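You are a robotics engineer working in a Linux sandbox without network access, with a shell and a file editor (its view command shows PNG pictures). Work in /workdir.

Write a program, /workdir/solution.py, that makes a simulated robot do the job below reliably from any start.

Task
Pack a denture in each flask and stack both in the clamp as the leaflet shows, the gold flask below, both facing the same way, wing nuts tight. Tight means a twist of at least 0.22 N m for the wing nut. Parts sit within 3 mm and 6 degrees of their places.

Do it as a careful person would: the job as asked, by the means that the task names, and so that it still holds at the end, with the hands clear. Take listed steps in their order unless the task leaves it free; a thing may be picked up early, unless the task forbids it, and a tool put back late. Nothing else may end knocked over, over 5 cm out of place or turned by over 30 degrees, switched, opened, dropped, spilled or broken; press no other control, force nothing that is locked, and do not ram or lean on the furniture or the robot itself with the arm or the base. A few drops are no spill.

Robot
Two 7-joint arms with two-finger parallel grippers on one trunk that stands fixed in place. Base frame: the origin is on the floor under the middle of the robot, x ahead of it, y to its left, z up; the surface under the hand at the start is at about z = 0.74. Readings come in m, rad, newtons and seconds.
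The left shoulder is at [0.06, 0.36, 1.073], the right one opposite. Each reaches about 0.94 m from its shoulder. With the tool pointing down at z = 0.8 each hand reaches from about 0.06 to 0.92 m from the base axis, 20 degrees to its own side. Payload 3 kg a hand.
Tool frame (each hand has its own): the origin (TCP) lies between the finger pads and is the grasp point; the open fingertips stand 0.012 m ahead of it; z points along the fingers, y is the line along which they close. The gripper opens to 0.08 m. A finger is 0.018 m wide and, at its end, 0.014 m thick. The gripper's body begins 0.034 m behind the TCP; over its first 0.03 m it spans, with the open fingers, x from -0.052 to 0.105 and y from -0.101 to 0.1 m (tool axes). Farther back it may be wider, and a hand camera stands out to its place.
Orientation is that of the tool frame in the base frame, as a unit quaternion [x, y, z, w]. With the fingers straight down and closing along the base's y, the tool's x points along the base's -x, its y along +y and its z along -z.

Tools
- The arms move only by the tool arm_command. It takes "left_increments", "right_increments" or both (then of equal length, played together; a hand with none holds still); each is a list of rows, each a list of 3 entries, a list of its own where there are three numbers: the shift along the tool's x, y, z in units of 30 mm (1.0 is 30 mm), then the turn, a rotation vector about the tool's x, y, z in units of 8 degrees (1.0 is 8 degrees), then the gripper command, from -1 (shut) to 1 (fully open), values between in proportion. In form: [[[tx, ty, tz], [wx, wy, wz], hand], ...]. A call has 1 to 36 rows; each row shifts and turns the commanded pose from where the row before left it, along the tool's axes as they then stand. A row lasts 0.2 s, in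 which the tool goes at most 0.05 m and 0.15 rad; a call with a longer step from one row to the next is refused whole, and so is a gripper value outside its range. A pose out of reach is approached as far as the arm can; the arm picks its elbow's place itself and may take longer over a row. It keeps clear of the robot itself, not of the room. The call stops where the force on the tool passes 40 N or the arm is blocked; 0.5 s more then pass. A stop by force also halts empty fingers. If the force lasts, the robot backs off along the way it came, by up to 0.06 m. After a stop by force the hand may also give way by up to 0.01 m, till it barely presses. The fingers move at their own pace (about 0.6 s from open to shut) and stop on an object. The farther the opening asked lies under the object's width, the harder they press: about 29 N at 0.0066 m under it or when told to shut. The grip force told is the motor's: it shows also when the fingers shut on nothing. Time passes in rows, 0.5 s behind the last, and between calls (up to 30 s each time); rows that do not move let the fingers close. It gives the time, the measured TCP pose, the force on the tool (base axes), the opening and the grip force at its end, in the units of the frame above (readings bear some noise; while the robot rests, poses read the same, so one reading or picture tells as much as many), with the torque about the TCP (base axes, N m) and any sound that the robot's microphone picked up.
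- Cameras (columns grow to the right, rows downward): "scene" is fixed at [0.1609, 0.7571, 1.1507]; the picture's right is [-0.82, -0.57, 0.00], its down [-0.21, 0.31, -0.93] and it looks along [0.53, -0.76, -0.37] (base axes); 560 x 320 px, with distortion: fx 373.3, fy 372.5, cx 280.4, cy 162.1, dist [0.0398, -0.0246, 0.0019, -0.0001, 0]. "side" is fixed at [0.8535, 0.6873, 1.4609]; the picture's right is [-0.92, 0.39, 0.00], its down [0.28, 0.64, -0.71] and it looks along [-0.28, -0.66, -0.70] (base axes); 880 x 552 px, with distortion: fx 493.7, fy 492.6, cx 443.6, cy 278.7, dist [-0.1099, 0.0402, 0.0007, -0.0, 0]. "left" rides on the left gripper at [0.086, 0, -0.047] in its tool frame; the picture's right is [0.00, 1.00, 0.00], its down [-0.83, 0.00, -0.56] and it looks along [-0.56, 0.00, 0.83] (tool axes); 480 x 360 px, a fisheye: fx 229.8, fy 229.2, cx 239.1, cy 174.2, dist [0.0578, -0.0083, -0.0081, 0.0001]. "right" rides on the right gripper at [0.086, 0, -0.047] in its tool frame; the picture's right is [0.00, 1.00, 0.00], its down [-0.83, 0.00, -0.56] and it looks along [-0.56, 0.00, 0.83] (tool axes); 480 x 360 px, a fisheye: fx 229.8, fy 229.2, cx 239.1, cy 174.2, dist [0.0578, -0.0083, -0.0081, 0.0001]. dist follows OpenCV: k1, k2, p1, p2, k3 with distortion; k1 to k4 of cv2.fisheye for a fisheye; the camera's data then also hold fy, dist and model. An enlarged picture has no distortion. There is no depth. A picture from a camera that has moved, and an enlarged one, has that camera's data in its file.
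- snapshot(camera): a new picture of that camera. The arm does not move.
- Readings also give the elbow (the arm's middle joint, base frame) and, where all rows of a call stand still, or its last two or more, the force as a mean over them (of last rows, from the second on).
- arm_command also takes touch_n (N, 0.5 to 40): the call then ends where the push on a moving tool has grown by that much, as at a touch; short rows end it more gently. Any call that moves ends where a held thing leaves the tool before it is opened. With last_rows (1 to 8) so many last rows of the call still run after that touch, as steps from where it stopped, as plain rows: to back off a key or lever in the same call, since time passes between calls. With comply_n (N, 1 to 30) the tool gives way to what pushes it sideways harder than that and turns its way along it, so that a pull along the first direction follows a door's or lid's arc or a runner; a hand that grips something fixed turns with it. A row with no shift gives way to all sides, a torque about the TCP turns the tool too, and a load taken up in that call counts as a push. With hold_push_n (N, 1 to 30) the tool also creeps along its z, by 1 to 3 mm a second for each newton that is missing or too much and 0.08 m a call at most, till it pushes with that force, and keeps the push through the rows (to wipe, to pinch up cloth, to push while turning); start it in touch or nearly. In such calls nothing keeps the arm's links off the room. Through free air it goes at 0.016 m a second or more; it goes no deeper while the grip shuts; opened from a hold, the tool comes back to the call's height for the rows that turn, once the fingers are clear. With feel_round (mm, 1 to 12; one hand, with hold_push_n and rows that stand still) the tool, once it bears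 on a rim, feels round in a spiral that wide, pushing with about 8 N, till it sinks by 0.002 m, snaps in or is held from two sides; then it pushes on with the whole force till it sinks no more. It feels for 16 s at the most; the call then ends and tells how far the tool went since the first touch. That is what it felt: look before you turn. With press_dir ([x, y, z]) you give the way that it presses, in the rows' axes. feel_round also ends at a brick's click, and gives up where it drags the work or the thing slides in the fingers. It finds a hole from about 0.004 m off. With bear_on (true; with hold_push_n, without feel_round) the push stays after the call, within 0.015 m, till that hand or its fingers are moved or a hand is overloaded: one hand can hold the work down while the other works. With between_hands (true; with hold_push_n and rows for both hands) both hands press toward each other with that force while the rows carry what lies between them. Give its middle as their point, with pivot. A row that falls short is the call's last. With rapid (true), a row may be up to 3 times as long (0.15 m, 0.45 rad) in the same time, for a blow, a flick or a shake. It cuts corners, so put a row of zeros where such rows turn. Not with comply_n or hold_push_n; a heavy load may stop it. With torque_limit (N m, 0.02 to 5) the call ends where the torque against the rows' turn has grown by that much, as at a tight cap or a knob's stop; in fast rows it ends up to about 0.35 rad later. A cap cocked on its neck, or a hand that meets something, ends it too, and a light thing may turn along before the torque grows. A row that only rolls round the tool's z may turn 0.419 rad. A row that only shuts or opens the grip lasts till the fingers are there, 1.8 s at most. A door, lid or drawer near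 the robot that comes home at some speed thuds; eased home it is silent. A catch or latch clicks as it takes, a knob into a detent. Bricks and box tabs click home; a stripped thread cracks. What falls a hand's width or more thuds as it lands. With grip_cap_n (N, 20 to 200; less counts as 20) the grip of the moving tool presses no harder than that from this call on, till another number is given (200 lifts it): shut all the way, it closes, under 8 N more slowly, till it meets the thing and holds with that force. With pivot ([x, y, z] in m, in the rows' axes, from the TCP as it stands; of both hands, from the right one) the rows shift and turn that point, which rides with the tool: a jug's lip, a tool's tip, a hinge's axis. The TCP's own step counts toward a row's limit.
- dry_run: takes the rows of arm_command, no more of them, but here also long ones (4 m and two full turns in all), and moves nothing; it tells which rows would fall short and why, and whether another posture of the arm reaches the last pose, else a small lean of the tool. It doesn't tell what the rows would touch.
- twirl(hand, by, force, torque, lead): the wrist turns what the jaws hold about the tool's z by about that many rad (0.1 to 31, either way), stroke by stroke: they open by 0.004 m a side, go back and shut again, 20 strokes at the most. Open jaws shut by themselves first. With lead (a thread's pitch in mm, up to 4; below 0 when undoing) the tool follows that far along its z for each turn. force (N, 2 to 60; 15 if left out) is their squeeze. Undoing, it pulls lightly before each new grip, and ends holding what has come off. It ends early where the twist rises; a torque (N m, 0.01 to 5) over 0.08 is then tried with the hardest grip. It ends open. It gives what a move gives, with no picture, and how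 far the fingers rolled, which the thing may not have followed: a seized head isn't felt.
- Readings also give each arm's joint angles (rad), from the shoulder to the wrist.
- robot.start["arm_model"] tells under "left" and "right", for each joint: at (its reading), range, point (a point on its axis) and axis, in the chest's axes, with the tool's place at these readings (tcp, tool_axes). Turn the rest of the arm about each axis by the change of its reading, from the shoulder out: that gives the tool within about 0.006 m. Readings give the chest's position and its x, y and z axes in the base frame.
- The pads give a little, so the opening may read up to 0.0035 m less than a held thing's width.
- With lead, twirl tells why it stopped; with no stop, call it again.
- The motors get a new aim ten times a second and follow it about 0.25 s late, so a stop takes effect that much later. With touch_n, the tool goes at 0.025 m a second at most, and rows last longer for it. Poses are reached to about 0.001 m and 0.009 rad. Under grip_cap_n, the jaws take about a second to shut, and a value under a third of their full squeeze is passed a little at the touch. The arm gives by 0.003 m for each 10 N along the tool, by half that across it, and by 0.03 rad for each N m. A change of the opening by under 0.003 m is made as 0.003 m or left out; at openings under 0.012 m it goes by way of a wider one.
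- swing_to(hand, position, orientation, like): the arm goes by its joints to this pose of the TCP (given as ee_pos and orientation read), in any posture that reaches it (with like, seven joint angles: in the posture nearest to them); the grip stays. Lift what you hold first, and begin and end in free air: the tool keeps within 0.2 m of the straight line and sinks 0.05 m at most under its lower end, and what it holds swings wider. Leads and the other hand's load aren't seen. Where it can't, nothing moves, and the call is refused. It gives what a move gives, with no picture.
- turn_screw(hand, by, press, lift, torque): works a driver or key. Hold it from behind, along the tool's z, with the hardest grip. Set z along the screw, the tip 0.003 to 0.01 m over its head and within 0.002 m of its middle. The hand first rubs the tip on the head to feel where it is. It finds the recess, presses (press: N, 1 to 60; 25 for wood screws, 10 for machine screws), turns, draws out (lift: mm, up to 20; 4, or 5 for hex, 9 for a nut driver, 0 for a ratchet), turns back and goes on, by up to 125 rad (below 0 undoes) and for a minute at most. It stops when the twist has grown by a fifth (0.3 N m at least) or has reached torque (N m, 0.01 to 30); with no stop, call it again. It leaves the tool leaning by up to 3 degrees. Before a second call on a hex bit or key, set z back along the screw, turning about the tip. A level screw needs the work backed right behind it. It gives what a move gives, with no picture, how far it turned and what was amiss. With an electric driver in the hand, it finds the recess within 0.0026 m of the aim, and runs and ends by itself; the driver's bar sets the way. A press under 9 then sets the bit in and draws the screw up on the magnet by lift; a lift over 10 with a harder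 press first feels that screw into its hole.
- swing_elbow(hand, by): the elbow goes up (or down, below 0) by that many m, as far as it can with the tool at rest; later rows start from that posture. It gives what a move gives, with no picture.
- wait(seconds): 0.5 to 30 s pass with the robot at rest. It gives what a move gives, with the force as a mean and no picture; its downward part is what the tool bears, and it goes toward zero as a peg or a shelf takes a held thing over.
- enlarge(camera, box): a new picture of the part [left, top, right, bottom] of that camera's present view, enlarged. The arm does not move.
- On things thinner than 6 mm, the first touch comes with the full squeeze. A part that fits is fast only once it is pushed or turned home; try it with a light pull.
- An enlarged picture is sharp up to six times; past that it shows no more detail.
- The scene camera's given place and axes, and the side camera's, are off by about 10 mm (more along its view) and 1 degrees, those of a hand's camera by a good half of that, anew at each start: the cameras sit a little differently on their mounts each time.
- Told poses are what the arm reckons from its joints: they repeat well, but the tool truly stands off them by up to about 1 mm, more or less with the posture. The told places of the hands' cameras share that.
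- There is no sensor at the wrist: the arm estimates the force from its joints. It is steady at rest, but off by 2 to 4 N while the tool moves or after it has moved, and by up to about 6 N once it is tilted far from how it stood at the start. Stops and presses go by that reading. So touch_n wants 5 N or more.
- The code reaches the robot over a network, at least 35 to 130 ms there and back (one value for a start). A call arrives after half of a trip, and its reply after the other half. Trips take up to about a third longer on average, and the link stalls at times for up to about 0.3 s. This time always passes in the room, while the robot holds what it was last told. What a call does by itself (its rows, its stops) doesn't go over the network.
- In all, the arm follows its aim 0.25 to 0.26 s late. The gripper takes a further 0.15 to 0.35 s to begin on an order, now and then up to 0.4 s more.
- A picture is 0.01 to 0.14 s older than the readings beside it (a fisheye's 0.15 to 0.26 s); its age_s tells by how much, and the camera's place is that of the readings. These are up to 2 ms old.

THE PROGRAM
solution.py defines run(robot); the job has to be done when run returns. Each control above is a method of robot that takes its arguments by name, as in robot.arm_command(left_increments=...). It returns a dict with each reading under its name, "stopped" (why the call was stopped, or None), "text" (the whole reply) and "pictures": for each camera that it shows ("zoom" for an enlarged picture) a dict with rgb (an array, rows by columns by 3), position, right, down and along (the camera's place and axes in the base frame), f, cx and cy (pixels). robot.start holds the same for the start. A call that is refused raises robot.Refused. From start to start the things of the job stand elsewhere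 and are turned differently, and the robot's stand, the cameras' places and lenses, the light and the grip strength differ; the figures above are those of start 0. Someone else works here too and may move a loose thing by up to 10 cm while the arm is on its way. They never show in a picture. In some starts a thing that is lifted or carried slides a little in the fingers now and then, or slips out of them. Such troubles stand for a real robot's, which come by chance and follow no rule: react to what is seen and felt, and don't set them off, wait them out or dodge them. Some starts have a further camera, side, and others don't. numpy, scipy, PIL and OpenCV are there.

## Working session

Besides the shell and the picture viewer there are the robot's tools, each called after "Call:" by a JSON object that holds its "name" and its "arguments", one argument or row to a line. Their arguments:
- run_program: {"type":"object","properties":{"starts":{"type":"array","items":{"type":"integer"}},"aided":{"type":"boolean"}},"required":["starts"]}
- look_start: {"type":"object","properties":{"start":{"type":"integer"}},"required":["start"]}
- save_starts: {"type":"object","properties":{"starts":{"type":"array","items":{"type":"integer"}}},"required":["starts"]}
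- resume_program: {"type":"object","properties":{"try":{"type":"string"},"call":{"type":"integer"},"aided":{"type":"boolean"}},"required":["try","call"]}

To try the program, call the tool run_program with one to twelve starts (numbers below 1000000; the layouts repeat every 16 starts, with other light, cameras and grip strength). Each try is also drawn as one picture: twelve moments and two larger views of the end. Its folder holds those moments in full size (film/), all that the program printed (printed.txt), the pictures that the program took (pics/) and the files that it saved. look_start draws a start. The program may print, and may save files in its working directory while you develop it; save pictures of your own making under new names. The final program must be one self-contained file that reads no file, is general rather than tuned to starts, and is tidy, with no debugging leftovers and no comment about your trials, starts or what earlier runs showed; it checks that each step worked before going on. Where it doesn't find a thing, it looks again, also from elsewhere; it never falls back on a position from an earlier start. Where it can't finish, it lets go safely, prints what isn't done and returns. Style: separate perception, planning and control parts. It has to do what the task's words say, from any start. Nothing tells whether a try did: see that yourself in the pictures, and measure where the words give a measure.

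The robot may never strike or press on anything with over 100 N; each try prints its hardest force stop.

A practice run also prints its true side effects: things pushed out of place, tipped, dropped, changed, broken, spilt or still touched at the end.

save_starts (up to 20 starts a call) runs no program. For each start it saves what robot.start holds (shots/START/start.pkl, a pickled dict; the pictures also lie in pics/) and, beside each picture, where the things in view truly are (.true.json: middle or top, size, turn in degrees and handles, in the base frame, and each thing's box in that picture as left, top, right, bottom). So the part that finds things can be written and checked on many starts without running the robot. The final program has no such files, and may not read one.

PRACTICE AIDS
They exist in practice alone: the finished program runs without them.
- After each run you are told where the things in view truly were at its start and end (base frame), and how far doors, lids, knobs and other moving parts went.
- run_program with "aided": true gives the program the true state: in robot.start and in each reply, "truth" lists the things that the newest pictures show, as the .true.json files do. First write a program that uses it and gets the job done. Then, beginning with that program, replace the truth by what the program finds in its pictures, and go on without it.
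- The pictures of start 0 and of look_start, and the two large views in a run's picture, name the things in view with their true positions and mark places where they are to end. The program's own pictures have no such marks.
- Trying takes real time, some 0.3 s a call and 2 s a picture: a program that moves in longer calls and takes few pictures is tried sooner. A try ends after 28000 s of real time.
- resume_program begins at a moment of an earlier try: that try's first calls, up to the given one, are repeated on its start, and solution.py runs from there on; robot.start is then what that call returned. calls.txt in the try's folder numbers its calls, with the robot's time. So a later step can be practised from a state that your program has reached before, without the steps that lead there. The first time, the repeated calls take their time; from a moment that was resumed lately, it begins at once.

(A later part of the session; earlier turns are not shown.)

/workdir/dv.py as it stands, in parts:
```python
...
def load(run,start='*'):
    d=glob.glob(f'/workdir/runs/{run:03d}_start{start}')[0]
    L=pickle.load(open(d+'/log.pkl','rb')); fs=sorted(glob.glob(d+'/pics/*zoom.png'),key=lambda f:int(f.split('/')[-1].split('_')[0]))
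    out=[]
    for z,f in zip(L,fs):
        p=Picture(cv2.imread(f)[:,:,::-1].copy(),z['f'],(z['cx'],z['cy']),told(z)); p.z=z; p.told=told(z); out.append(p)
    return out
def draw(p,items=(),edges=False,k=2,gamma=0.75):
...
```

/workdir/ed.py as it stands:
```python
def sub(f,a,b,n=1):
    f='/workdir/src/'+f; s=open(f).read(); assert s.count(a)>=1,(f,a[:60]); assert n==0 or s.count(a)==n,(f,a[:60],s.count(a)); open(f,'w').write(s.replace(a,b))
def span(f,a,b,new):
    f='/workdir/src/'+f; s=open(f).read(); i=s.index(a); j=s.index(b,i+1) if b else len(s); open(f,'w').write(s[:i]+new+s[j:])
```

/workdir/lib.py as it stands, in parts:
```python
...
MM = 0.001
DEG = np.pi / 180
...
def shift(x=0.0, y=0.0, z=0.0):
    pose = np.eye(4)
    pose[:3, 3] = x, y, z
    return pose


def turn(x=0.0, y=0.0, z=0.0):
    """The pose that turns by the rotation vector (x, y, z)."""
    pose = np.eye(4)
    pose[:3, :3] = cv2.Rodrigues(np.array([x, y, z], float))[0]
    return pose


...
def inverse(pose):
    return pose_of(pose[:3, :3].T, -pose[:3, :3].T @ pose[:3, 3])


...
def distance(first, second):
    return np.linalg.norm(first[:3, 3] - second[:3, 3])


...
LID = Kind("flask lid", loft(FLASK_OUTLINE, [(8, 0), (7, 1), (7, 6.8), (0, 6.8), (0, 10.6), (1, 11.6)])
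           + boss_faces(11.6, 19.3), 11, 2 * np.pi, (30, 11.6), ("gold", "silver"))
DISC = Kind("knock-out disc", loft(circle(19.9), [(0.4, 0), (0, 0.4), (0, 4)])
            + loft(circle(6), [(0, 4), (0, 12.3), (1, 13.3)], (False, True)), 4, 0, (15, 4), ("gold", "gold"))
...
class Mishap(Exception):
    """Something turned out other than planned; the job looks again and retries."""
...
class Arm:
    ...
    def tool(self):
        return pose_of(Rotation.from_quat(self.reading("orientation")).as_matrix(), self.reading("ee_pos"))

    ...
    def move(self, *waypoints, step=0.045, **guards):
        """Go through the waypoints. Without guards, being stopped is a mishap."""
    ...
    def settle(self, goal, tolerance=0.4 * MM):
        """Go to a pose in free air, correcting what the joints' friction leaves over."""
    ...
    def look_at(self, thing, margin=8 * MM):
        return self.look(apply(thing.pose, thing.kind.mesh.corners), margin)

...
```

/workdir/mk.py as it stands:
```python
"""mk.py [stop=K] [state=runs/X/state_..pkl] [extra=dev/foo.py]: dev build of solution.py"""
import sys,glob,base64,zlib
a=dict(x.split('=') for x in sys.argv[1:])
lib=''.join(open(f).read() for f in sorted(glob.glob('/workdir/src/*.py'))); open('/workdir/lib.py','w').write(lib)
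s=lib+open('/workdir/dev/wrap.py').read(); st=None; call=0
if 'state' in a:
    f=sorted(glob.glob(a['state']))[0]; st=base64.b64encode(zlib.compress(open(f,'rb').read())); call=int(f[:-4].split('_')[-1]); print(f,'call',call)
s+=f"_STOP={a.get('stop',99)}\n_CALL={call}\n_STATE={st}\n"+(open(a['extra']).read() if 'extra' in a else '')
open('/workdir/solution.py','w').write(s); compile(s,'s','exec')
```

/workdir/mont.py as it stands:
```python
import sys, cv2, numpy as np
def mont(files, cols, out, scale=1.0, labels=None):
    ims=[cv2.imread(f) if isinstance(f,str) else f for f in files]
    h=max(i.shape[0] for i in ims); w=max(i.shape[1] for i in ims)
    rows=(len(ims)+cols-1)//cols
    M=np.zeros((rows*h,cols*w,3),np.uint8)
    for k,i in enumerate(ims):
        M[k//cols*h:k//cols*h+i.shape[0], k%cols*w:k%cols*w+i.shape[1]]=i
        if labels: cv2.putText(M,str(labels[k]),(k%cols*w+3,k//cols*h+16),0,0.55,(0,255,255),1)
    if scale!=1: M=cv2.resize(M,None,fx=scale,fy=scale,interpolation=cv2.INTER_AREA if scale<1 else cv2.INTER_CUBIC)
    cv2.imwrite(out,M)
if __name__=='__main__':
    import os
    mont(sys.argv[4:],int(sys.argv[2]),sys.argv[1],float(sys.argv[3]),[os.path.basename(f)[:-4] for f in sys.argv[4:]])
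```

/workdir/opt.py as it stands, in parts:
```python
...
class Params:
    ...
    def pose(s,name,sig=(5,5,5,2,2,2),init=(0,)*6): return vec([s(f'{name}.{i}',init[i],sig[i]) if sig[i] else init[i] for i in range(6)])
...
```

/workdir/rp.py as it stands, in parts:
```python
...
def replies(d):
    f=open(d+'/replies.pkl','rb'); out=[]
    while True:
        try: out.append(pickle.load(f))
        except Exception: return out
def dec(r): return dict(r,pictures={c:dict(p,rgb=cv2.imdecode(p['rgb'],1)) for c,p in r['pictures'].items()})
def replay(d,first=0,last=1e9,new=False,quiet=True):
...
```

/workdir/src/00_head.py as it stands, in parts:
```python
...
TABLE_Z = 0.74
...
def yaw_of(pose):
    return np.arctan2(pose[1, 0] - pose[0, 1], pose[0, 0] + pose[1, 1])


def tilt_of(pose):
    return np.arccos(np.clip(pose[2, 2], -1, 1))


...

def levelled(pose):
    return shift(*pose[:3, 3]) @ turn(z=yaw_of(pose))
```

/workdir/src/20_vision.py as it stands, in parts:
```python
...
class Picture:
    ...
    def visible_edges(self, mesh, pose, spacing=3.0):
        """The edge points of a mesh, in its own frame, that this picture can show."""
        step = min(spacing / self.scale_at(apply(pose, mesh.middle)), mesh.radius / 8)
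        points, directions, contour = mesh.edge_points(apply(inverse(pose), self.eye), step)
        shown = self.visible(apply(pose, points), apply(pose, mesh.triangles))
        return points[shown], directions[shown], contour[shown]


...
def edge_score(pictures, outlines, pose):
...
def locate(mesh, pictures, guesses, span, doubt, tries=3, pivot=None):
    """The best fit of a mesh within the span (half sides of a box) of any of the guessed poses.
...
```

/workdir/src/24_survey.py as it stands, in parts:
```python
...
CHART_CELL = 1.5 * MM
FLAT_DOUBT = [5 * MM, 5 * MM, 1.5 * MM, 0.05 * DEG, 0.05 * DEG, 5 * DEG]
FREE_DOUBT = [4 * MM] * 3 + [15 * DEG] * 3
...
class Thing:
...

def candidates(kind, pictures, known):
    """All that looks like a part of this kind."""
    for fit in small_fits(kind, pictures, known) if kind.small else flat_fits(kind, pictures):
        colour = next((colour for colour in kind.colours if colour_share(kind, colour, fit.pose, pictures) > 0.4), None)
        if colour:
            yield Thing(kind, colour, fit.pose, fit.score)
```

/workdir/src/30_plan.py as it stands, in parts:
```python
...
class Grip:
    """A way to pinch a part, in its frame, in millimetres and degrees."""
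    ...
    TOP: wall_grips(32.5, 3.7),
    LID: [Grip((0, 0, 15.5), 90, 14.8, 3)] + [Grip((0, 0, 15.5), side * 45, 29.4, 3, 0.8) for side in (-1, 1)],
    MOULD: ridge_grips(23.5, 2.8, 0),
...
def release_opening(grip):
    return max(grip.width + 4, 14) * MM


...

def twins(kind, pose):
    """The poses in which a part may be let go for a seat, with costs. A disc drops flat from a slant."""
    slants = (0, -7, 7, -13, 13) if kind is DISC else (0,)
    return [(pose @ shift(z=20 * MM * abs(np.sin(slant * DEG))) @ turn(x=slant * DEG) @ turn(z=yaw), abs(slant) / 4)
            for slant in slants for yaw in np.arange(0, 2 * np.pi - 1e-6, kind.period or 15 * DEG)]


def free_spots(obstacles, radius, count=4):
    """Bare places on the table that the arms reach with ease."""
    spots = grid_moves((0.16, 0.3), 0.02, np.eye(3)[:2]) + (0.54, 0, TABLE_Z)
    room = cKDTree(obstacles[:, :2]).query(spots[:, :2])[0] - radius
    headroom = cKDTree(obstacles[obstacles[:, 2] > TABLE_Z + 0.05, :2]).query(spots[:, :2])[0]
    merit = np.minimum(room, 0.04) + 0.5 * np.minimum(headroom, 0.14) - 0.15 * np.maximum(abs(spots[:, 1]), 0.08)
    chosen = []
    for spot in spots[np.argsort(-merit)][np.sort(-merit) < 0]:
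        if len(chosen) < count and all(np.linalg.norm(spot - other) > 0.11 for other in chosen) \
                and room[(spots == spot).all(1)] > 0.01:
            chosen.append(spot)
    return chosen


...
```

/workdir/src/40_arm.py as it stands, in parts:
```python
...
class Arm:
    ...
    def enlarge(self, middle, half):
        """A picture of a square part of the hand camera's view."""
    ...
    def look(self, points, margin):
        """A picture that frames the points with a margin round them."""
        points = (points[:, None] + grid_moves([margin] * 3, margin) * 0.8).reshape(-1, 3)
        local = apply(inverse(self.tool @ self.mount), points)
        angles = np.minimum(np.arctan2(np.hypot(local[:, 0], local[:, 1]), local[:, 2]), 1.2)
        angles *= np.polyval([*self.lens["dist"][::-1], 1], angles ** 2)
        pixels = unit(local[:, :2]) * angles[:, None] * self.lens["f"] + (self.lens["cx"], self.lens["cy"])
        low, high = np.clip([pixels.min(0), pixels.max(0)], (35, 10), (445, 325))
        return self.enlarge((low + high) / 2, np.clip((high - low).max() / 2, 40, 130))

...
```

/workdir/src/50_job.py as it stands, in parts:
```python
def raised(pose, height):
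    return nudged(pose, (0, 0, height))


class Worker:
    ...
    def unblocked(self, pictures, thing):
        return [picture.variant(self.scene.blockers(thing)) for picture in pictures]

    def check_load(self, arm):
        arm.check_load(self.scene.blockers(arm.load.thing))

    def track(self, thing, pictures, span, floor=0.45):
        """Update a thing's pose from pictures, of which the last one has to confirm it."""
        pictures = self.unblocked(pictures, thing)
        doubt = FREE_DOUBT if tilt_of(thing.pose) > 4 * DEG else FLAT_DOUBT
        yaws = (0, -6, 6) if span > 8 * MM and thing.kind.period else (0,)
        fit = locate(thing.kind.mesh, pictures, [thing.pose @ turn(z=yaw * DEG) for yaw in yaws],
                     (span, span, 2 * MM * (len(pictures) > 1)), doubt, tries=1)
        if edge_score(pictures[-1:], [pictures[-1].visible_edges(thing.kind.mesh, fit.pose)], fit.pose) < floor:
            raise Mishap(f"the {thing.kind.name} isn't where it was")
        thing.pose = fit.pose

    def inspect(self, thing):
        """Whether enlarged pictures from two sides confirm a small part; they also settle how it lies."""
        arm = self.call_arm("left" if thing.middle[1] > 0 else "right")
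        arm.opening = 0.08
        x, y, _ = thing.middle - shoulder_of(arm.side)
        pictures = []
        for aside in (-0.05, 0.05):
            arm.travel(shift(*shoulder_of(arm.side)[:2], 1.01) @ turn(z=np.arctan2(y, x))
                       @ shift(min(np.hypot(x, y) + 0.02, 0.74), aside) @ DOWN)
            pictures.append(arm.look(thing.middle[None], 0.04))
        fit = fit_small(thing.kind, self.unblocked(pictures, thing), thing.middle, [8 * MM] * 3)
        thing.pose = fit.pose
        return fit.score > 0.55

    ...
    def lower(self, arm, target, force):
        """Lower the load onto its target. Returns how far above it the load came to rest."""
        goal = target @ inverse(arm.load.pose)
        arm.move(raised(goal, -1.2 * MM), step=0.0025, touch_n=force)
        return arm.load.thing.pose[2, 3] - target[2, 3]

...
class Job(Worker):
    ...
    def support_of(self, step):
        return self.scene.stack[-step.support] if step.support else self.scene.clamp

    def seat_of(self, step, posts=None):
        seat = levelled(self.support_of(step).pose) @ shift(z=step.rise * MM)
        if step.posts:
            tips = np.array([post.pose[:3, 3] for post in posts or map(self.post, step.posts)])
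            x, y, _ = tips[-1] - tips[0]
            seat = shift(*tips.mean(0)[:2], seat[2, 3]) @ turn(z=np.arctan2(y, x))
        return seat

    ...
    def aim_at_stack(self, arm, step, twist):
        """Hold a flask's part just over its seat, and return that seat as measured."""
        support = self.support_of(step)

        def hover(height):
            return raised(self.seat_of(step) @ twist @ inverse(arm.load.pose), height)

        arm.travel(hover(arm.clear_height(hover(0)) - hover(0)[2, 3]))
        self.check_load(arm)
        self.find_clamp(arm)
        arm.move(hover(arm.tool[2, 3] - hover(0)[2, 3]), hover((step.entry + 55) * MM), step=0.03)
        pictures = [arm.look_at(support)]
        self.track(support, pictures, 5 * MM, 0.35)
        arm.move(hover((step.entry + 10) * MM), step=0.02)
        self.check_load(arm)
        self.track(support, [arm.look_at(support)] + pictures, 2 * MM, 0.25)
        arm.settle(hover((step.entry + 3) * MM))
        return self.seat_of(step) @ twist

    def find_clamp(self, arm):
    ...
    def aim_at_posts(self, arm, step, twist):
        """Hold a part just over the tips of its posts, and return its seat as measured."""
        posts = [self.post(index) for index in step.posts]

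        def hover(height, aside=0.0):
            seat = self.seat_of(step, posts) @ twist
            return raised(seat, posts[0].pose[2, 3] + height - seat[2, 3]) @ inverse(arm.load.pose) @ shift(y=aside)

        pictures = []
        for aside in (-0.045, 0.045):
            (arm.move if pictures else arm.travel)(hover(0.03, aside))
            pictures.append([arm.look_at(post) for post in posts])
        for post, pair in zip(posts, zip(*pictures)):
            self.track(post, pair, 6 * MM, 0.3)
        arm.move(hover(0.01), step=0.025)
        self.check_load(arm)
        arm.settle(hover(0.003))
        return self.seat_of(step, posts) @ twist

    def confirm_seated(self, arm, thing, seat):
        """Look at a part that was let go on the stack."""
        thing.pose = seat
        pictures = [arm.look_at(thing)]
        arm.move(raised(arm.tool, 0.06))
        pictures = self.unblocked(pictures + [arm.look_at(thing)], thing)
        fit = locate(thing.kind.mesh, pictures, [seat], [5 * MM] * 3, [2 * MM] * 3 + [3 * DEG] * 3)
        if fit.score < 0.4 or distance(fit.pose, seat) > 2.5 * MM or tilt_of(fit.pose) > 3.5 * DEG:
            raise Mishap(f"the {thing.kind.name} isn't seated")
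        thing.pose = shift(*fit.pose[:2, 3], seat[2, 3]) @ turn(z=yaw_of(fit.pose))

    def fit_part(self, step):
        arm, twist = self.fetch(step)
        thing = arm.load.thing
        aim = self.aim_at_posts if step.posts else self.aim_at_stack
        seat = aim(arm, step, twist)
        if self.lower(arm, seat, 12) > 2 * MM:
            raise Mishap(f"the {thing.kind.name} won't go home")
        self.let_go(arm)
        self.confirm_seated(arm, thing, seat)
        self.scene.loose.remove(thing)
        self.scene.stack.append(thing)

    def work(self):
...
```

View /workdir/tmp/m.png

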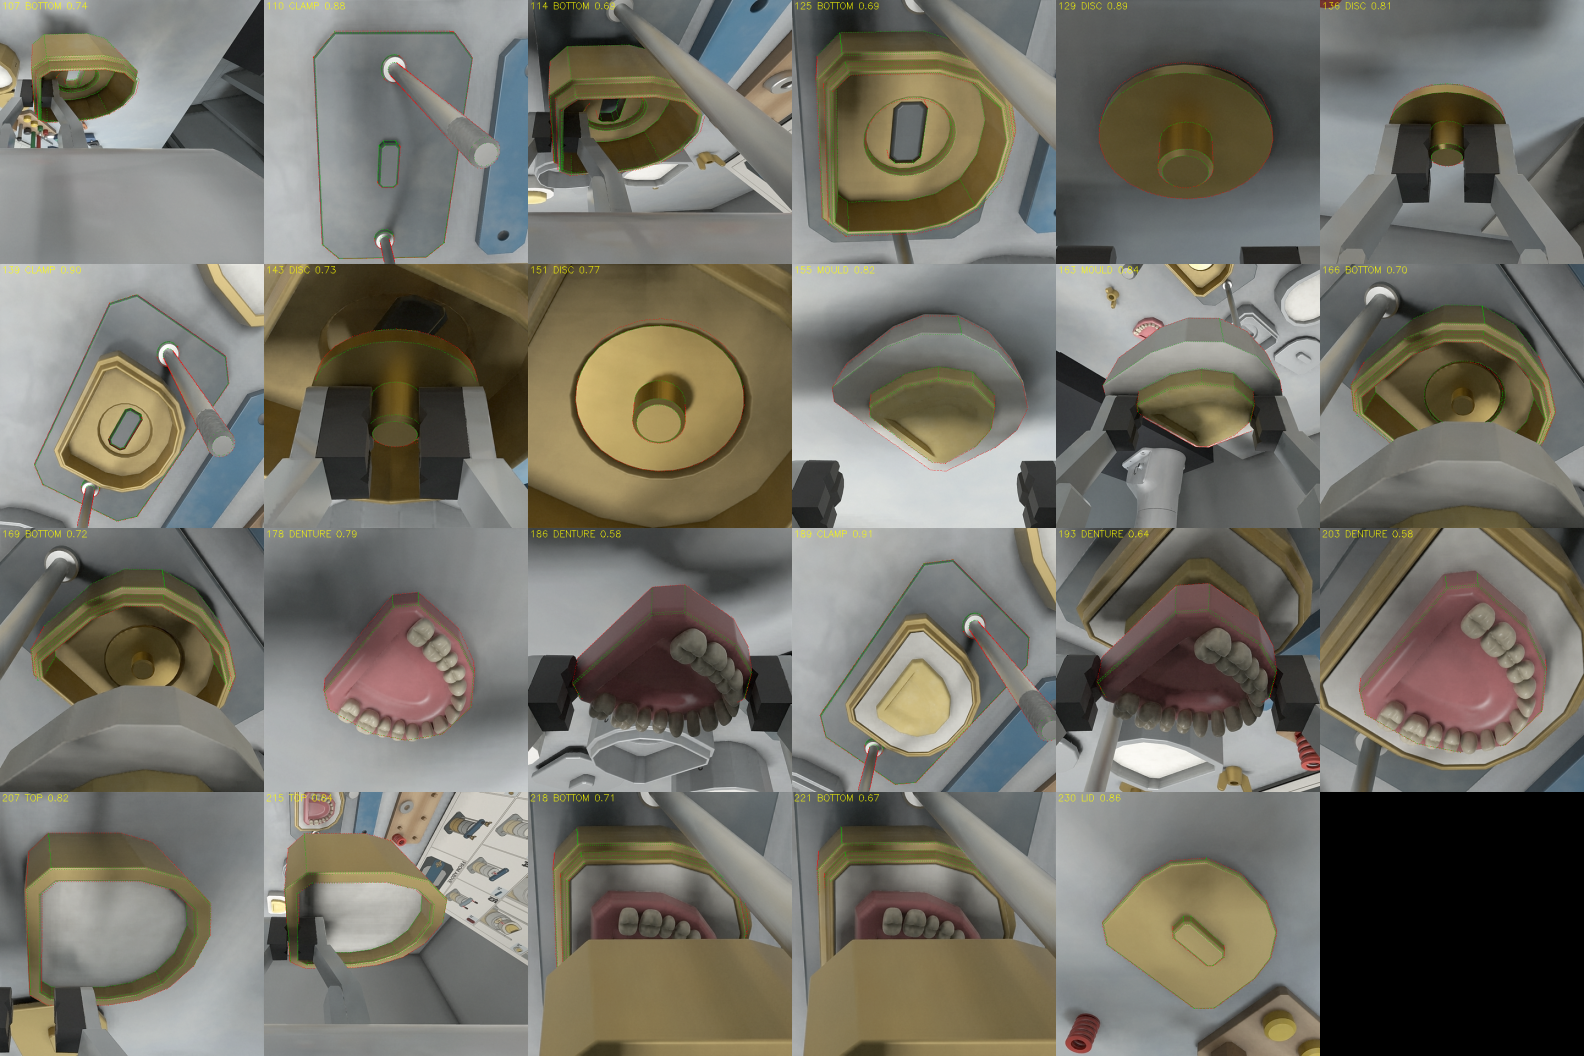

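```bash
cd /workdir && python - <<'EOF'
from ed import *
sub('30_plan.py',"    LID: [Grip((0, 0, 15.5), 90, 14.8, 3)] + [Grip((0, 0, 15.5), side * 45, 29.4, 3, 0.8) for side in (-1, 1)],","    LID: [Grip((0, 0, 15.5), 90, 14.8, 3), Grip((0, 0, 15.5), 0, 32.8, 3, 0.5)],")
span('30_plan.py',"def twins(","def free_spots",'''def twins(kind, pose):
    """The poses in which a part may be let go for a seat, with costs. Some fall shut from a slant, as on a hinge."""
    edge, height = {DISC: (20, 0), LID: (42, 6.8)}.get(kind, (0, 0))
    targets = []
    for slant in (0, -7, 7, -11, 11, -15, 15) if edge else (0,):
        hinge = shift(0, -np.sign(slant) * edge * MM, height * MM)
        targets += [(pose @ hinge @ turn(x=slant * DEG) @ inverse(hinge) @ turn(z=yaw), abs(slant) / 4 + slant / 30)
                    for yaw in np.arange(0, 2 * np.pi - 1e-6, kind.period or 15 * DEG)]
    return targets


''')
sub('50_job.py',"raised(goal, -1.2 * MM)","raised(goal, -2.5 * MM)")
sub('50_job.py',"self.confirm_seated(arm, thing, seat)\n        self.scene","self.confirm_seated(arm, thing, seat @ inverse(twist))\n        self.scene")
sub('30_plan.py',"max(grip.width + 4, 14)","max(grip.width + 6, 14)")
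sub('40_arm.py',"        return self.enlarge((low + high) / 2, np.clip((high - low).max() / 2, 40, 130))","        half = np.clip((high - low).max() / 2, 40, 130)\n        return self.enlarge(np.minimum((low + high) / 2, (445 - half, 325 - half)), half)")
EOF
python mk.py 'state=runs/013_start9/state_05*'; tail -3 runs/013_start9/calls.txt
```

```text
runs/013_start9/state_05_228.pkl call 228
235 266.9 s arm_command
236 268.7 s arm_command
237 270.0 s arm_command
```

Call:
{"name": "resume_program", "arguments": {
  "try": "013_start9",
  "call": 228
}}

```text
start 9: the program ran to its end; ended at 436 s after 134 calls; force stops 0; side effects: none; picture: runs/014_start9/film.png
truly, at the start (base frame, m): flask clamp middle [0.595, 0.078, 0.843], turned -91.0 degrees; gold flask bottom middle [0.483, 0.24, 0.756], turned -116.0 degrees; knock-out disc middle [0.787, 0.412, 0.747], turned -174.0 degrees; plaster mould middle [0.431, 0.37, 0.754], turned -158.0 degrees; upper denture middle [0.724, 0.206, 0.748], turned -2.0 degrees; gold flask top middle [0.609, 0.233, 0.758], turned -102.0 degrees; gold flask lid middle [0.656, 0.36, 0.749], turned -91.0 degrees; silver flask bottom middle [0.562, -0.088, 0.756], turned -83.0 degrees; knock-out disc middle [0.746, -0.233, 0.747], turned 91.0 degrees; plaster mould middle [0.505, -0.207, 0.754], turned 87.0 degrees; upper denture middle [0.43, 0.028, 0.748], turned 106.0 degrees; silver flask top middle [0.676, -0.083, 0.758], turned -97.0 degrees; silver flask lid middle [0.615, -0.212, 0.749], turned 104.0 degrees; pressure bar middle [0.692, 0.075, 0.746], turned -87.0 degrees; red spring middle [0.771, 0.353, 0.751], turned 69.0 degrees; thick washer middle [0.78, 0.134, 0.753], turned -44.0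 degrees
truly, at the end (base frame, m): flask clamp middle [0.595, 0.078, 0.843], turned -91.0 degrees; gold flask bottom middle [0.595, 0.078, 0.77], turned 89.0 degrees; knock-out disc middle [0.594, 0.079, 0.769], turned 107.0 degrees; plaster mould middle [0.595, 0.078, 0.781], turned 89.0 degrees; upper denture middle [0.594, 0.077, 0.863], turned 92.0 degrees; gold flask top middle [0.595, 0.077, 0.799], turned 90.0 degrees; gold flask lid middle [0.595, 0.077, 0.82], turned 89.0 degrees; silver flask bottom middle [0.595, 0.077, 0.838], turned 90.0 degrees; knock-out disc middle [0.595, 0.076, 0.837], turned -180.0 degrees; plaster mould middle [0.595, 0.077, 0.849], turned 90.0 degrees; upper denture middle [0.594, 0.079, 0.795], turned 90.0 degrees; silver flask top middle [0.676, -0.083, 0.758], turned -97.0 degrees; silver flask lid middle [0.615, -0.212, 0.749], turned 104.0 degrees; pressure bar middle [0.692, 0.075, 0.746], turned -87.0 degrees; red spring middle [0.771, 0.353, 0.751], turned 69.0 degrees; thick washer middle [0.78, 0.134, 0.753], turned -44.0 degrees
<run_path>.Mishap: the denture isn't seated
```

```bash
cd /workdir && cat > lg.sh <<'EOF'
#!/bin/bash
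# lg.sh RUN [pattern]: brief log
for d in /workdir/runs/$1*; do echo "== $(basename $d)"; grep -v '^  File\|^    ' $d/log.txt | grep -E "${2:-STEP|  pick|lower|confirm|MISHAP|STOP|TEXT|Error|REFUSED}" | cut -c1-190; done
EOF
chmod +x lg.sh; ./lg.sh 014
```

```text
== 014_start9
STEP 5 flask lid call 228 t=0 cpu=1
  pick flask lid [656.8 359.0 739.2|0.0 0.0 -90.7] left lean 0 cost 4.8 ((0, 0, 15.5), 90) -> [595.6 77.2 818.6|-10.9 0.1 89.6]
  #250 lower -0.2 F[0.3 2.7 5.4]
  #255 fit_part/confirm_ LID 0.70 [595.0 77.4 811.1|0.4 -1.0 89.1] d[-0.   0.6  0.4]
STEP 6 flask bottom call 255 t=293 cpu=3
  pick flask bottom [561.8 -87.5 738.4|0.0 -0.0 -83.3] right lean 10 cost 2.4 ((0, -38.6, 23), 90) -> [595.0 77.4 822.4|0.0 0.0 89.1]
  #276 lower -1.0 F[ 0.4 -0.2  1.4]
  #281 fit_part/confirm_ BOTTOM 0.66 [594.9 76.6 821.8|0.2 0.9 89.6] d[ 0.1 -0.5 -0.3]
STEP 7 knock-out disc call 281 t=331 cpu=5
  pick knock-out disc [745.6 -233.3 740.7|0.0 -0.0 0.4] right lean 0 cost 1.5 ((0, 0, 9), 60) -> [594.9 76.6 830.9|0.0 0.0 89.6]
  #304 lower 0.6 F[2.3 3.2 2.7]
  #309 fit_part/confirm_ DISC 0.82 [594.7 76.5 830.6|-0.0 -0.1 90.0] d[-0.4 -0.4  0.1]
STEP 8 plaster mould call 309 t=364 cpu=7
  pick plaster mould [504.7 -207.7 739.2|0.0 0.0 87.1] right lean 0 cost 1.8 ((-3.9, 3.2, 23.5), -50.7) -> [595.1 77.0 834.7|0.0 0.0 89.1]
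  #330 lower -0.2 F[-1.  -0.2  3.3]
  #335 fit_part/confirm_ MOULD 0.91 [594.6 77.3 834.5|0.2 -0.2 90.0] d[ 0.2  0.6 -1.1]
STEP 9 denture call 335 t=394 cpu=9
  pick denture [724.2 204.8 739.8|0.0 0.0 -1.5] left lean 35 cost 7.0 ((0, 8, 5.5), 0) -> [594.6 77.3 854.9|0.0 0.0 90.0]
  #357 lower -2.7 F[ 1.7  2.5 -0.4]
  #362 fit_part/confirm_ DENTURE 0.93 [594.8 76.3 855.0|2.1 -0.0 92.2] d[-0.1  0.3 -3.9]
  #362 MISHAP the denture isn't seated
```

```bash
cd /workdir && python - <<'EOF'
from ed import *
span('50_job.py',"    def track(self,","    def inspect",'''    def track(self, thing, pictures, span, floor=0.45):
        """Update a thing's pose from pictures, of which the last one has to confirm it. A level thing keeps its height."""
        pictures = self.unblocked(pictures, thing)
        level = tilt_of(thing.pose) < 4 * DEG
        yaws = (-6, 0, 6) if span > 8 * MM and thing.kind.period else (0,)
        fit = locate(thing.kind.mesh, pictures, [thing.pose @ turn(z=yaw * DEG) for yaw in yaws],
                     (span, span, 2 * MM * (len(pictures) > 1)), FLAT_DOUBT if level else FREE_DOUBT, 1, (0, 0, 0))
        if edge_score(pictures[-1:], [pictures[-1].visible_edges(thing.kind.mesh, fit.pose)], fit.pose) < floor:
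            raise Mishap(f"the {thing.kind.name} isn't where it was")
        thing.pose = levelled(fit.pose, thing.pose[2, 3]) if level else fit.pose

''')
span('00_head.py',"def levelled",None,'''def levelled(pose, z):
    return shift(*pose[:2, 3], z) @ turn(z=yaw_of(pose))


''')
sub('50_job.py',"        seat = levelled(self.support_of(step).pose) @ shift(z=step.rise * MM)","        seat = raised(self.support_of(step).pose, step.rise * MM)")
sub('50_job.py',"shift(*fit.pose[:2, 3], seat[2, 3]) @ turn(z=yaw_of(fit.pose))","levelled(fit.pose, seat[2, 3])")
sub('50_job.py',"        thing.pose = fit.pose\n        return fit.score > 0.55","        thing.pose = grounded(fit.pose)\n        return fit.score > 0.55")
sub('24_survey.py',"def candidates(",'''def grounded(pose):
    """A pose put flat on the table if it nearly is."""
    return levelled(pose, TABLE_Z) if tilt_of(pose) < 4 * DEG and pose[2, 3] < TABLE_Z + 3 * MM else pose


def candidates(''')
sub('24_survey.py',"Thing(kind, colour, fit.pose, fit.score)","Thing(kind, colour, grounded(fit.pose), fit.score)")
sub('24_survey.py',"[5 * MM, 5 * MM, 1.5 * MM,","[5 * MM, 5 * MM, 0.5 * MM,")
span('50_job.py',"        arm.move(hover(arm.tool[2, 3]","        arm.settle(hover((step.entry + 3)",'''        pictures = [arm.look_at(support)]
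        arm.move(hover(arm.tool[2, 3] - hover(0)[2, 3]), hover((step.entry + 60) * MM), step=0.03)
        pictures.append(arm.look_at(support))
        self.track(support, pictures, 5 * MM, 0.35)
        arm.move(hover((step.entry + 10) * MM), step=0.02)
        self.check_load(arm)
        self.track(support, [arm.look_at(support)] + pictures, 2 * MM, 0.25)
''')
EOF
cat > dev/x.py <<'EOF'
def _resume(job):
    sc=job.scene; st=sc.stack; sc.stack=[]
    for t in sc.things: t.pose=grounded(t.pose)
    for t,step in zip(st,job.steps): t.pose=levelled(t.pose,job.seat_of(step)[2,3]); sc.stack.append(t)
    job.work()
EOF
python mk.py 'state=runs/014_start9/state_09*' extra=dev/x.py
```

```text
runs/014_start9/state_09_335.pkl call 335
```

Call:
{"name": "resume_program", "arguments": {
  "try": "014_start9",
  "call": 335
}}

```text
start 9: the program ran to its end; ended at 438 s after 29 calls; force stops 0; side effects: none; picture: runs/015_start9/film.png
truly, at the start (base frame, m): flask clamp middle [0.595, 0.078, 0.843], turned -91.0 degrees; gold flask bottom middle [0.483, 0.24, 0.756], turned -116.0 degrees; knock-out disc middle [0.787, 0.412, 0.747], turned -174.0 degrees; plaster mould middle [0.431, 0.37, 0.754], turned -158.0 degrees; upper denture middle [0.724, 0.206, 0.748], turned -2.0 degrees; gold flask top middle [0.609, 0.233, 0.758], turned -102.0 degrees; gold flask lid middle [0.656, 0.36, 0.749], turned -91.0 degrees; silver flask bottom middle [0.562, -0.088, 0.756], turned -83.0 degrees; knock-out disc middle [0.746, -0.233, 0.747], turned 91.0 degrees; plaster mould middle [0.505, -0.207, 0.754], turned 87.0 degrees; upper denture middle [0.43, 0.028, 0.748], turned 106.0 degrees; silver flask top middle [0.676, -0.083, 0.758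], turned -97.0 degrees; silver flask lid middle [0.615, -0.212, 0.749], turned 104.0 degrees; pressure bar middle [0.692, 0.075, 0.746], turned -87.0 degrees; red spring middle [0.771, 0.353, 0.751], turned 69.0 degrees; thick washer middle [0.78, 0.134, 0.753], turned -44.0 degrees
truly, at the end (base frame, m): flask clamp middle [0.595, 0.078, 0.843], turned -91.0 degrees; gold flask bottom middle [0.595, 0.078, 0.77], turned 89.0 degrees; upper denture middle [0.594, 0.076, 0.863], turned 91.0 degrees; gold flask top middle [0.595, 0.077, 0.799], turned 90.0 degrees; gold flask lid middle [0.595, 0.077, 0.82], turned 89.0 degrees; silver flask bottom middle [0.595, 0.077, 0.838], turned 90.0 degrees; knock-out disc middle [0.595, 0.076, 0.837], turned 180.0 degrees; plaster mould middle [0.595, 0.077, 0.849], turned 90.0 degrees; silver flask top middle [0.676, -0.083, 0.758], turned -97.0 degrees; silver flask lid middle [0.615, -0.212, 0.749], turned 104.0 degrees; pressure bar middle [0.692, 0.075, 0.746], turned -87.0 degrees; red spring middle [0.771, 0.353, 0.751], turned 69.0 degrees; thick washer middle [0.78, 0.134, 0.753], turned -44.0 degrees; red spring middle [0.767, 0.0, 0.761], turned -150.0 degrees; thick washer middle [0.762, 0.066, 0.753], turned -27.0 degrees; wing nut middle [0.438, 0.118, 0.75], turned 53.0 degrees
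<run_path>.Mishap: the denture isn't seated
```

```bash
cd /workdir && ./lg.sh 015 . | tail -45
```

```text
== 015_start9
STEP 9 denture call 335 t=0 cpu=0
  pick denture [724.2 204.8 740.0|0.0 0.0 -1.5] left lean 35 cost 6.0 ((0, 8, 5.5), 0) -> [594.6 77.3 854.3|0.0 0.0 90.0]
  #338 pick/track DENTURE 0.84 [723.4 205.4 742.4|-0.0 -0.0 -1.9] d[-0.8  0.6  2.4]
  #340 pick/track DENTURE 0.83 [723.4 205.4 741.3|0.0 -0.0 -1.8] d[0.  0.  1.3]
  #343 open_to 0.0 gap 55.4 N 37 F[-1.  3. -1.] [723.5 216.4 755.8|-1.1 -32.8 -88.4]
  #346 check_lo/check_lo DENTURE 0.84 [0.3 -0.0 19.3|34.1 -0.1 -89.8] d[ 0.3  0.3 -0. ]
  #349 check_lo/check_lo DENTURE 0.87 [0.6 0.0 18.9|33.3 0.2 -89.9] d[ 0.3  0.1 -0.3]
  #350 find_cla/track CLAMP 0.77 [593.9 77.0 739.3|-0.0 0.0 89.4] d[-0.9  0.1 -0.7]
  #353 aim_at_s/track MOULD 0.80 [594.1 75.6 835.8|-0.0 0.0 90.2] d[-0.5 -1.7  0.8]
  #355 check_lo/check_lo DENTURE 0.88 [0.4 0.1 19.2|34.1 0.1 -89.6] d[-0.2  0.   0.2]
  #356 aim_at_s/track MOULD 0.61 [594.7 76.2 837.2|-0.0 -0.0 91.2] d[0.6 0.6 2.2]
  #359 lower 1.4 F[1.7 3.2 9.4]
  #360 open_to 62.4 gap 62.2 N 0 F[ 2.  2. -0.] [583.1 75.9 870.9|34.1 0.3 179.4]
  #364 fit_part/confirm_ DENTURE 0.70 [595.3 76.1 856.8|-0.4 1.3 91.2] d[ 0.6 -0.1  2.5]
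  #364 MISHAP the denture isn't seated
Traceback (most recent call last):
<run_path>.Mishap: the denture isn't seated
```

```bash
cd /workdir && python - <<'EOF'
from ed import *
sub('50_job.py',"        if fit.score < 0.4 or distance(fit.pose, seat) > 2.5 * MM or tilt_of(fit.pose) > 3.5 * DEG:","        if fit.score < 0.4 or distance(fit.pose, seat) > 4 * MM or tilt_of(fit.pose) > 4 * DEG:")
sub('50_job.py',"seat, 12) > 2 * MM","seat, 12) > 2.8 * MM")
EOF
python mk.py 'state=runs/014_start9/state_09*' extra=dev/x.py
```

```text
runs/014_start9/state_09_335.pkl call 335
```

Call:
{"name": "resume_program", "arguments": {
  "try": "014_start9",
  "call": 335
}}

```text
start 9: the program ran to its end; ended at 534 s after 101 calls; force stops 0; side effects: fl bar is still touched; picture: runs/016_start9/film.png
truly, at the start (base frame, m): flask clamp middle [0.595, 0.078, 0.843], turned -91.0 degrees; gold flask bottom middle [0.483, 0.24, 0.756], turned -116.0 degrees; knock-out disc middle [0.787, 0.412, 0.747], turned -174.0 degrees; plaster mould middle [0.431, 0.37, 0.754], turned -158.0 degrees; upper denture middle [0.724, 0.206, 0.748], turned -2.0 degrees; gold flask top middle [0.609, 0.233, 0.758], turned -102.0 degrees; gold flask lid middle [0.656, 0.36, 0.749], turned -91.0 degrees; silver flask bottom middle [0.562, -0.088, 0.756], turned -83.0 degrees; knock-out disc middle [0.746, -0.233, 0.747], turned 91.0 degrees; plaster mould middle [0.505, -0.207, 0.754], turned 87.0 degrees; upper denture middle [0.43, 0.028, 0.748], turned 106.0 degrees; silver flask top middle [0.676, -0.083, 0.758], turned -97.0 degrees; silver flask lid middle [0.615, -0.212, 0.749], turned 104.0 degrees; pressure bar middle [0.692, 0.075, 0.746], turned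 -87.0 degrees; red spring middle [0.771, 0.353, 0.751], turned 69.0 degrees; thick washer middle [0.78, 0.134, 0.753], turned -44.0 degrees
truly, at the end (base frame, m): flask clamp middle [0.595, 0.078, 0.843], turned -91.0 degrees; gold flask bottom middle [0.595, 0.078, 0.77], turned 89.0 degrees; upper denture middle [0.595, 0.077, 0.863], turned 90.0 degrees; gold flask top middle [0.595, 0.077, 0.799], turned 90.0 degrees; gold flask lid middle [0.595, 0.077, 0.82], turned 89.0 degrees; silver flask bottom middle [0.595, 0.077, 0.838], turned 90.0 degrees; plaster mould middle [0.596, 0.077, 0.849], turned 90.0 degrees; silver flask top middle [0.595, 0.077, 0.867], turned 90.0 degrees; silver flask lid middle [0.595, 0.077, 0.888], turned 90.0 degrees; pressure bar middle [0.64, 0.076, 0.982], turned -91.0 degrees; red spring middle [0.771, 0.353, 0.751], turned 69.0 degrees; thick washer middle [0.78, 0.134, 0.753], turned -44.0 degrees; red spring middle [0.767, 0.0, 0.761], turned -150.0 degrees; thick washer middle [0.762, 0.066, 0.753], turned -27.0 degrees; wing nut middle [0.438, 0.118, 0.75], turned 53.0 degrees; wing nut middle [0.794, -0.115, 0.75], turned -156.0 degrees
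<run_path>.Mishap: the post isn't where it was
```

```bash
cd /workdir && ./lg.sh 016 | tail -n +6; ./lg.sh 016 . | tail -20
```

```text
STEP 10 flask top call 363 t=437 cpu=3
  pick flask top [675.5 -83.4 740.0|0.0 0.0 -96.9] right lean 10 cost 3.5 ((18.8, -35.3, 32.5), -68.7) -> [594.4 76.7 849.0|0.0 0.0 89.8]
  #387 lower -0.8 F[ 0.5 -0.6  2.4]
  #392 fit_part/confirm_ TOP 0.70 [595.0 76.0 847.3|0.0 0.1 89.9] d[-0.2 -0.1 -1.7]
STEP 11 flask lid call 392 t=479 cpu=6
  pick flask lid [614.6 -212.0 740.0|0.0 0.0 103.7] right lean 0 cost 3.1 ((0, 0, 15.5), 90) -> [595.0 76.0 878.2|0.0 0.0 89.9]
  #414 lower -0.1 F[1.6 2.  2.5]
  #419 fit_part/confirm_ LID 0.80 [594.9 77.5 877.6|0.1 -0.6 90.0] d[ 0.2  0.3 -0.6]
STEP 12 pressure bar call 419 t=511 cpu=7
  pick pressure bar [692.8 75.0 740.0|0.0 0.0 93.0] right lean 50 cost 19.5 ((-60, 0, 6), 90) -> [594.8 76.9 890.0|0.0 0.0 89.3]
  #436 MISHAP the post isn't where it was
  #400 open_to 0.0 gap 14.2 N 37 F[ 1.  1. -1.] [614.2 -211.4 764.1|0.2 0.0 -104.0]
  #403 check_lo/check_lo LID 0.81 [0.1 0.2 25.0|-0.2 -0.3 -0.2] d[ 0.2 -0.1  0.9]
  #405 check_lo/check_lo LID 0.79 [0.2 0.2 24.9|-0.3 -0.3 -0.2] d[ 0. -0. -0.]
  #406 find_cla/track CLAMP 0.86 [594.7 77.5 740.0|0.0 0.0 89.4] d[-0.1  0.5  0. ]
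  #409 aim_at_s/track TOP 0.74 [594.8 77.2 848.6|-0.0 -0.0 90.1] d[-0.2  1.1 -0.4]
  #411 check_lo/check_lo LID 0.80 [0.2 0.2 24.9|-0.1 -0.4 0.0] d[-0.  0. -0.]
  #412 aim_at_s/track TOP 0.77 [594.6 77.2 848.9|-0.0 -0.0 90.3] d[-0.1  0.1 -0.1]
  #414 lower -0.1 F[1.6 2.  2.5]
  #415 open_to 20.8 gap 21.1 N 0 F[ 2.  2. -0.] [594.7 77.2 903.0|0.3 0.2 -90.0]
  #419 fit_part/confirm_ LID 0.80 [594.9 77.5 877.6|0.1 -0.6 90.0] d[ 0.2  0.3 -0.6]
STEP 12 pressure bar call 419 t=511 cpu=7
  pick pressure bar [692.8 75.0 740.0|0.0 0.0 93.0] right lean 50 cost 19.5 ((-60, 0, 6), 90) -> [594.8 76.9 890.0|0.0 0.0 89.3]
  #421 pick/track BAR 0.97 [691.8 74.8 739.0|-0.0 0.0 92.9] d[-1.1 -0.2 -1. ]
  #423 pick/track BAR 0.95 [691.8 74.5 739.4|-0.0 -0.0 92.9] d[ 0.1 -0.4 -0.6]
  #427 open_to 0.0 gap 39.8 N 37 F[ 1.  1. -0.] [696.0 8.1 755.0|-2.1 43.7 87.3]
  #430 check_lo/check_lo BAR 0.92 [31.1 -0.5 61.8|44.0 -0.2 -179.8] d[-0.3  0.5  1.3]
  #436 aim_at_p/track POST 0.64 [591.2 15.6 945.5|0.0 0.0 89.2] d[-2.9  0.7 -0. ]
  #436 MISHAP the post isn't where it was
ceback (most recent call last):
<run_path>.Mishap: the post isn't where it was
```

```bash
cd /workdir && OMP_NUM_THREADS=1 python -c "
from rp import *
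from dv import draw
L=replay('016_start9',423)[1]
ims=[draw(p,[(l[2],l[-1].pose)],k=1) for l in L for p in l[3]][1:]+[dec(r)['pictures']['zoom']['rgb'][...,::-1] for n,_,_,r in replies('runs/016_start9') if n in (433,436)]
mont(ims,3,'tmp/m.png',.9)"
```

```text
(no output)
```

View /workdir/tmp/m.png

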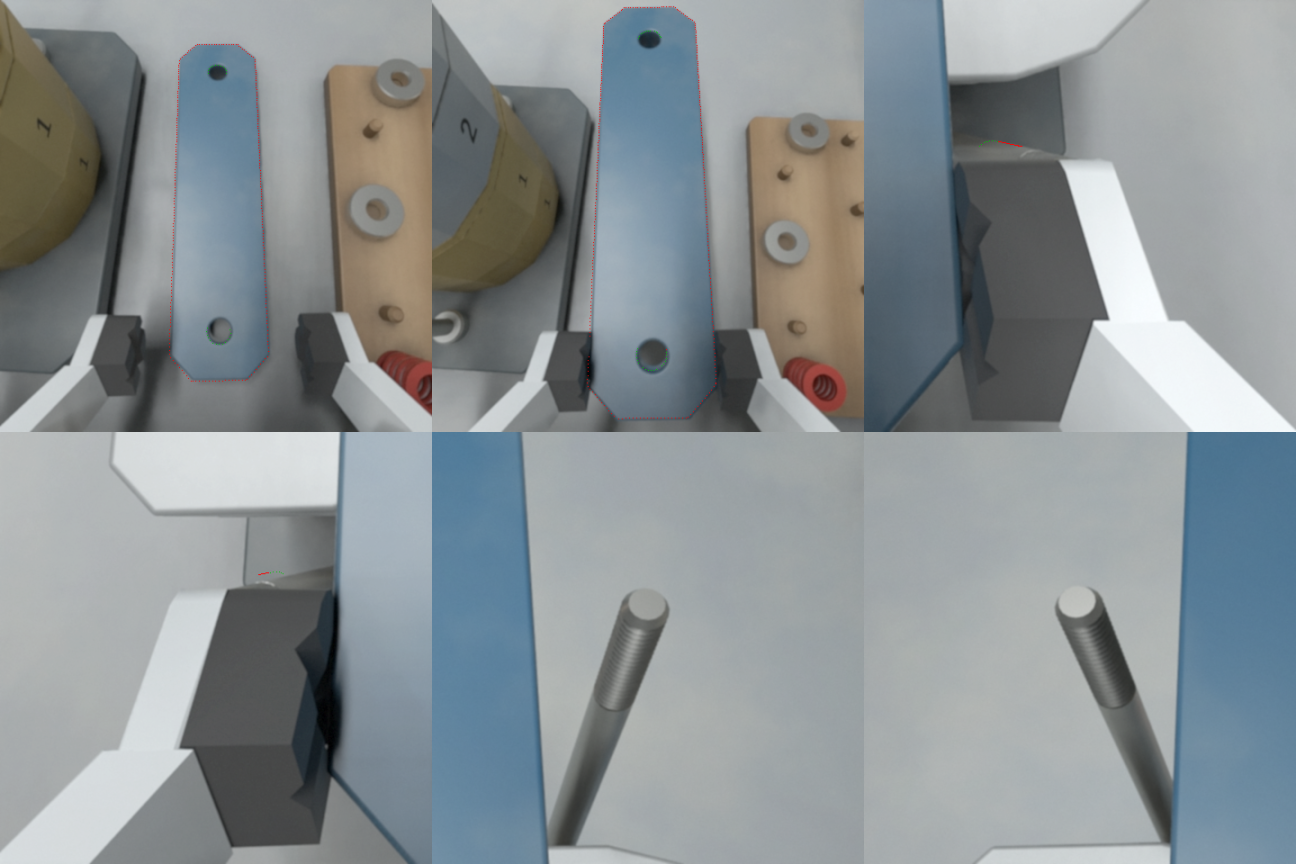

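```bash
cd /workdir && python - <<'EOF'
from ed import *
sub('50_job.py',"        for aside in (-0.045, 0.045):\n            (arm.move if pictures else arm.travel)(hover(0.03, aside))","        for way in (-1, 1):\n            (arm.move if pictures else arm.travel)(hover(0.025, way * (36 + 0.7 * arm.load.grip.width) * MM))")
EOF
python mk.py 'state=runs/016_start9/state_12*' stop=17
```

```text
runs/016_start9/state_12_419.pkl call 419
```

Call:
{"name": "resume_program", "arguments": {
  "try": "016_start9",
  "call": 419
}}

```text
start 9: the program ran to its end; ended at 705 s after 147 calls; force stops 0; side effects: none; picture: runs/017_start9/film.png
truly, at the start (base frame, m): flask clamp middle [0.595, 0.078, 0.843], turned -91.0 degrees; gold flask bottom middle [0.483, 0.24, 0.756], turned -116.0 degrees; knock-out disc middle [0.787, 0.412, 0.747], turned -174.0 degrees; plaster mould middle [0.431, 0.37, 0.754], turned -158.0 degrees; upper denture middle [0.724, 0.206, 0.748], turned -2.0 degrees; gold flask top middle [0.609, 0.233, 0.758], turned -102.0 degrees; gold flask lid middle [0.656, 0.36, 0.749], turned -91.0 degrees; silver flask bottom middle [0.562, -0.088, 0.756], turned -83.0 degrees; knock-out disc middle [0.746, -0.233, 0.747], turned 91.0 degrees; plaster mould middle [0.505, -0.207, 0.754], turned 87.0 degrees; upper denture middle [0.43, 0.028, 0.748], turned 106.0 degrees; silver flask top middle [0.676, -0.083, 0.758], turned -97.0 degrees; silver flask lid middle [0.615, -0.212, 0.749], turned 104.0 degrees; pressure bar middle [0.692, 0.075, 0.746], turned -87.0 degrees; red spring middle [0.771, 0.353, 0.751], turned 69.0 degrees; thick washer middle [0.78, 0.134, 0.753], turned -44.0 degrees
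truly, at the end (base frame, m): flask clamp middle [0.595, 0.078, 0.843], turned -91.0 degrees; gold flask bottom middle [0.595, 0.078, 0.77], turned 89.0 degrees; upper denture middle [0.595, 0.077, 0.863], turned 90.0 degrees; gold flask top middle [0.595, 0.077, 0.799], turned 90.0 degrees; gold flask lid middle [0.595, 0.077, 0.82], turned 89.0 degrees; silver flask bottom middle [0.595, 0.077, 0.838], turned 90.0 degrees; plaster mould middle [0.596, 0.077, 0.849], turned 90.0 degrees; silver flask top middle [0.595, 0.077, 0.867], turned 90.0 degrees; silver flask lid middle [0.595, 0.077, 0.888], turned 90.0 degrees; pressure bar middle [0.595, 0.077, 0.896], turned -91.0 degrees; red spring middle [0.594, 0.015, 0.913], turned 59.0 degrees; thick washer middle [0.594, 0.016, 0.927], turned -38.0 degrees; red spring middle [0.596, 0.139, 0.913], turned 124.0 degrees; thick washer middle [0.596, 0.14, 0.927], turned -28.0 degrees; wing nut middle [0.438, 0.118, 0.75], turned 53.0 degrees; wing nut middle [0.794, -0.115, 0.75], turned -156.0 degrees
STEP 17 wing nut call 566 t=704 cpu=8
```

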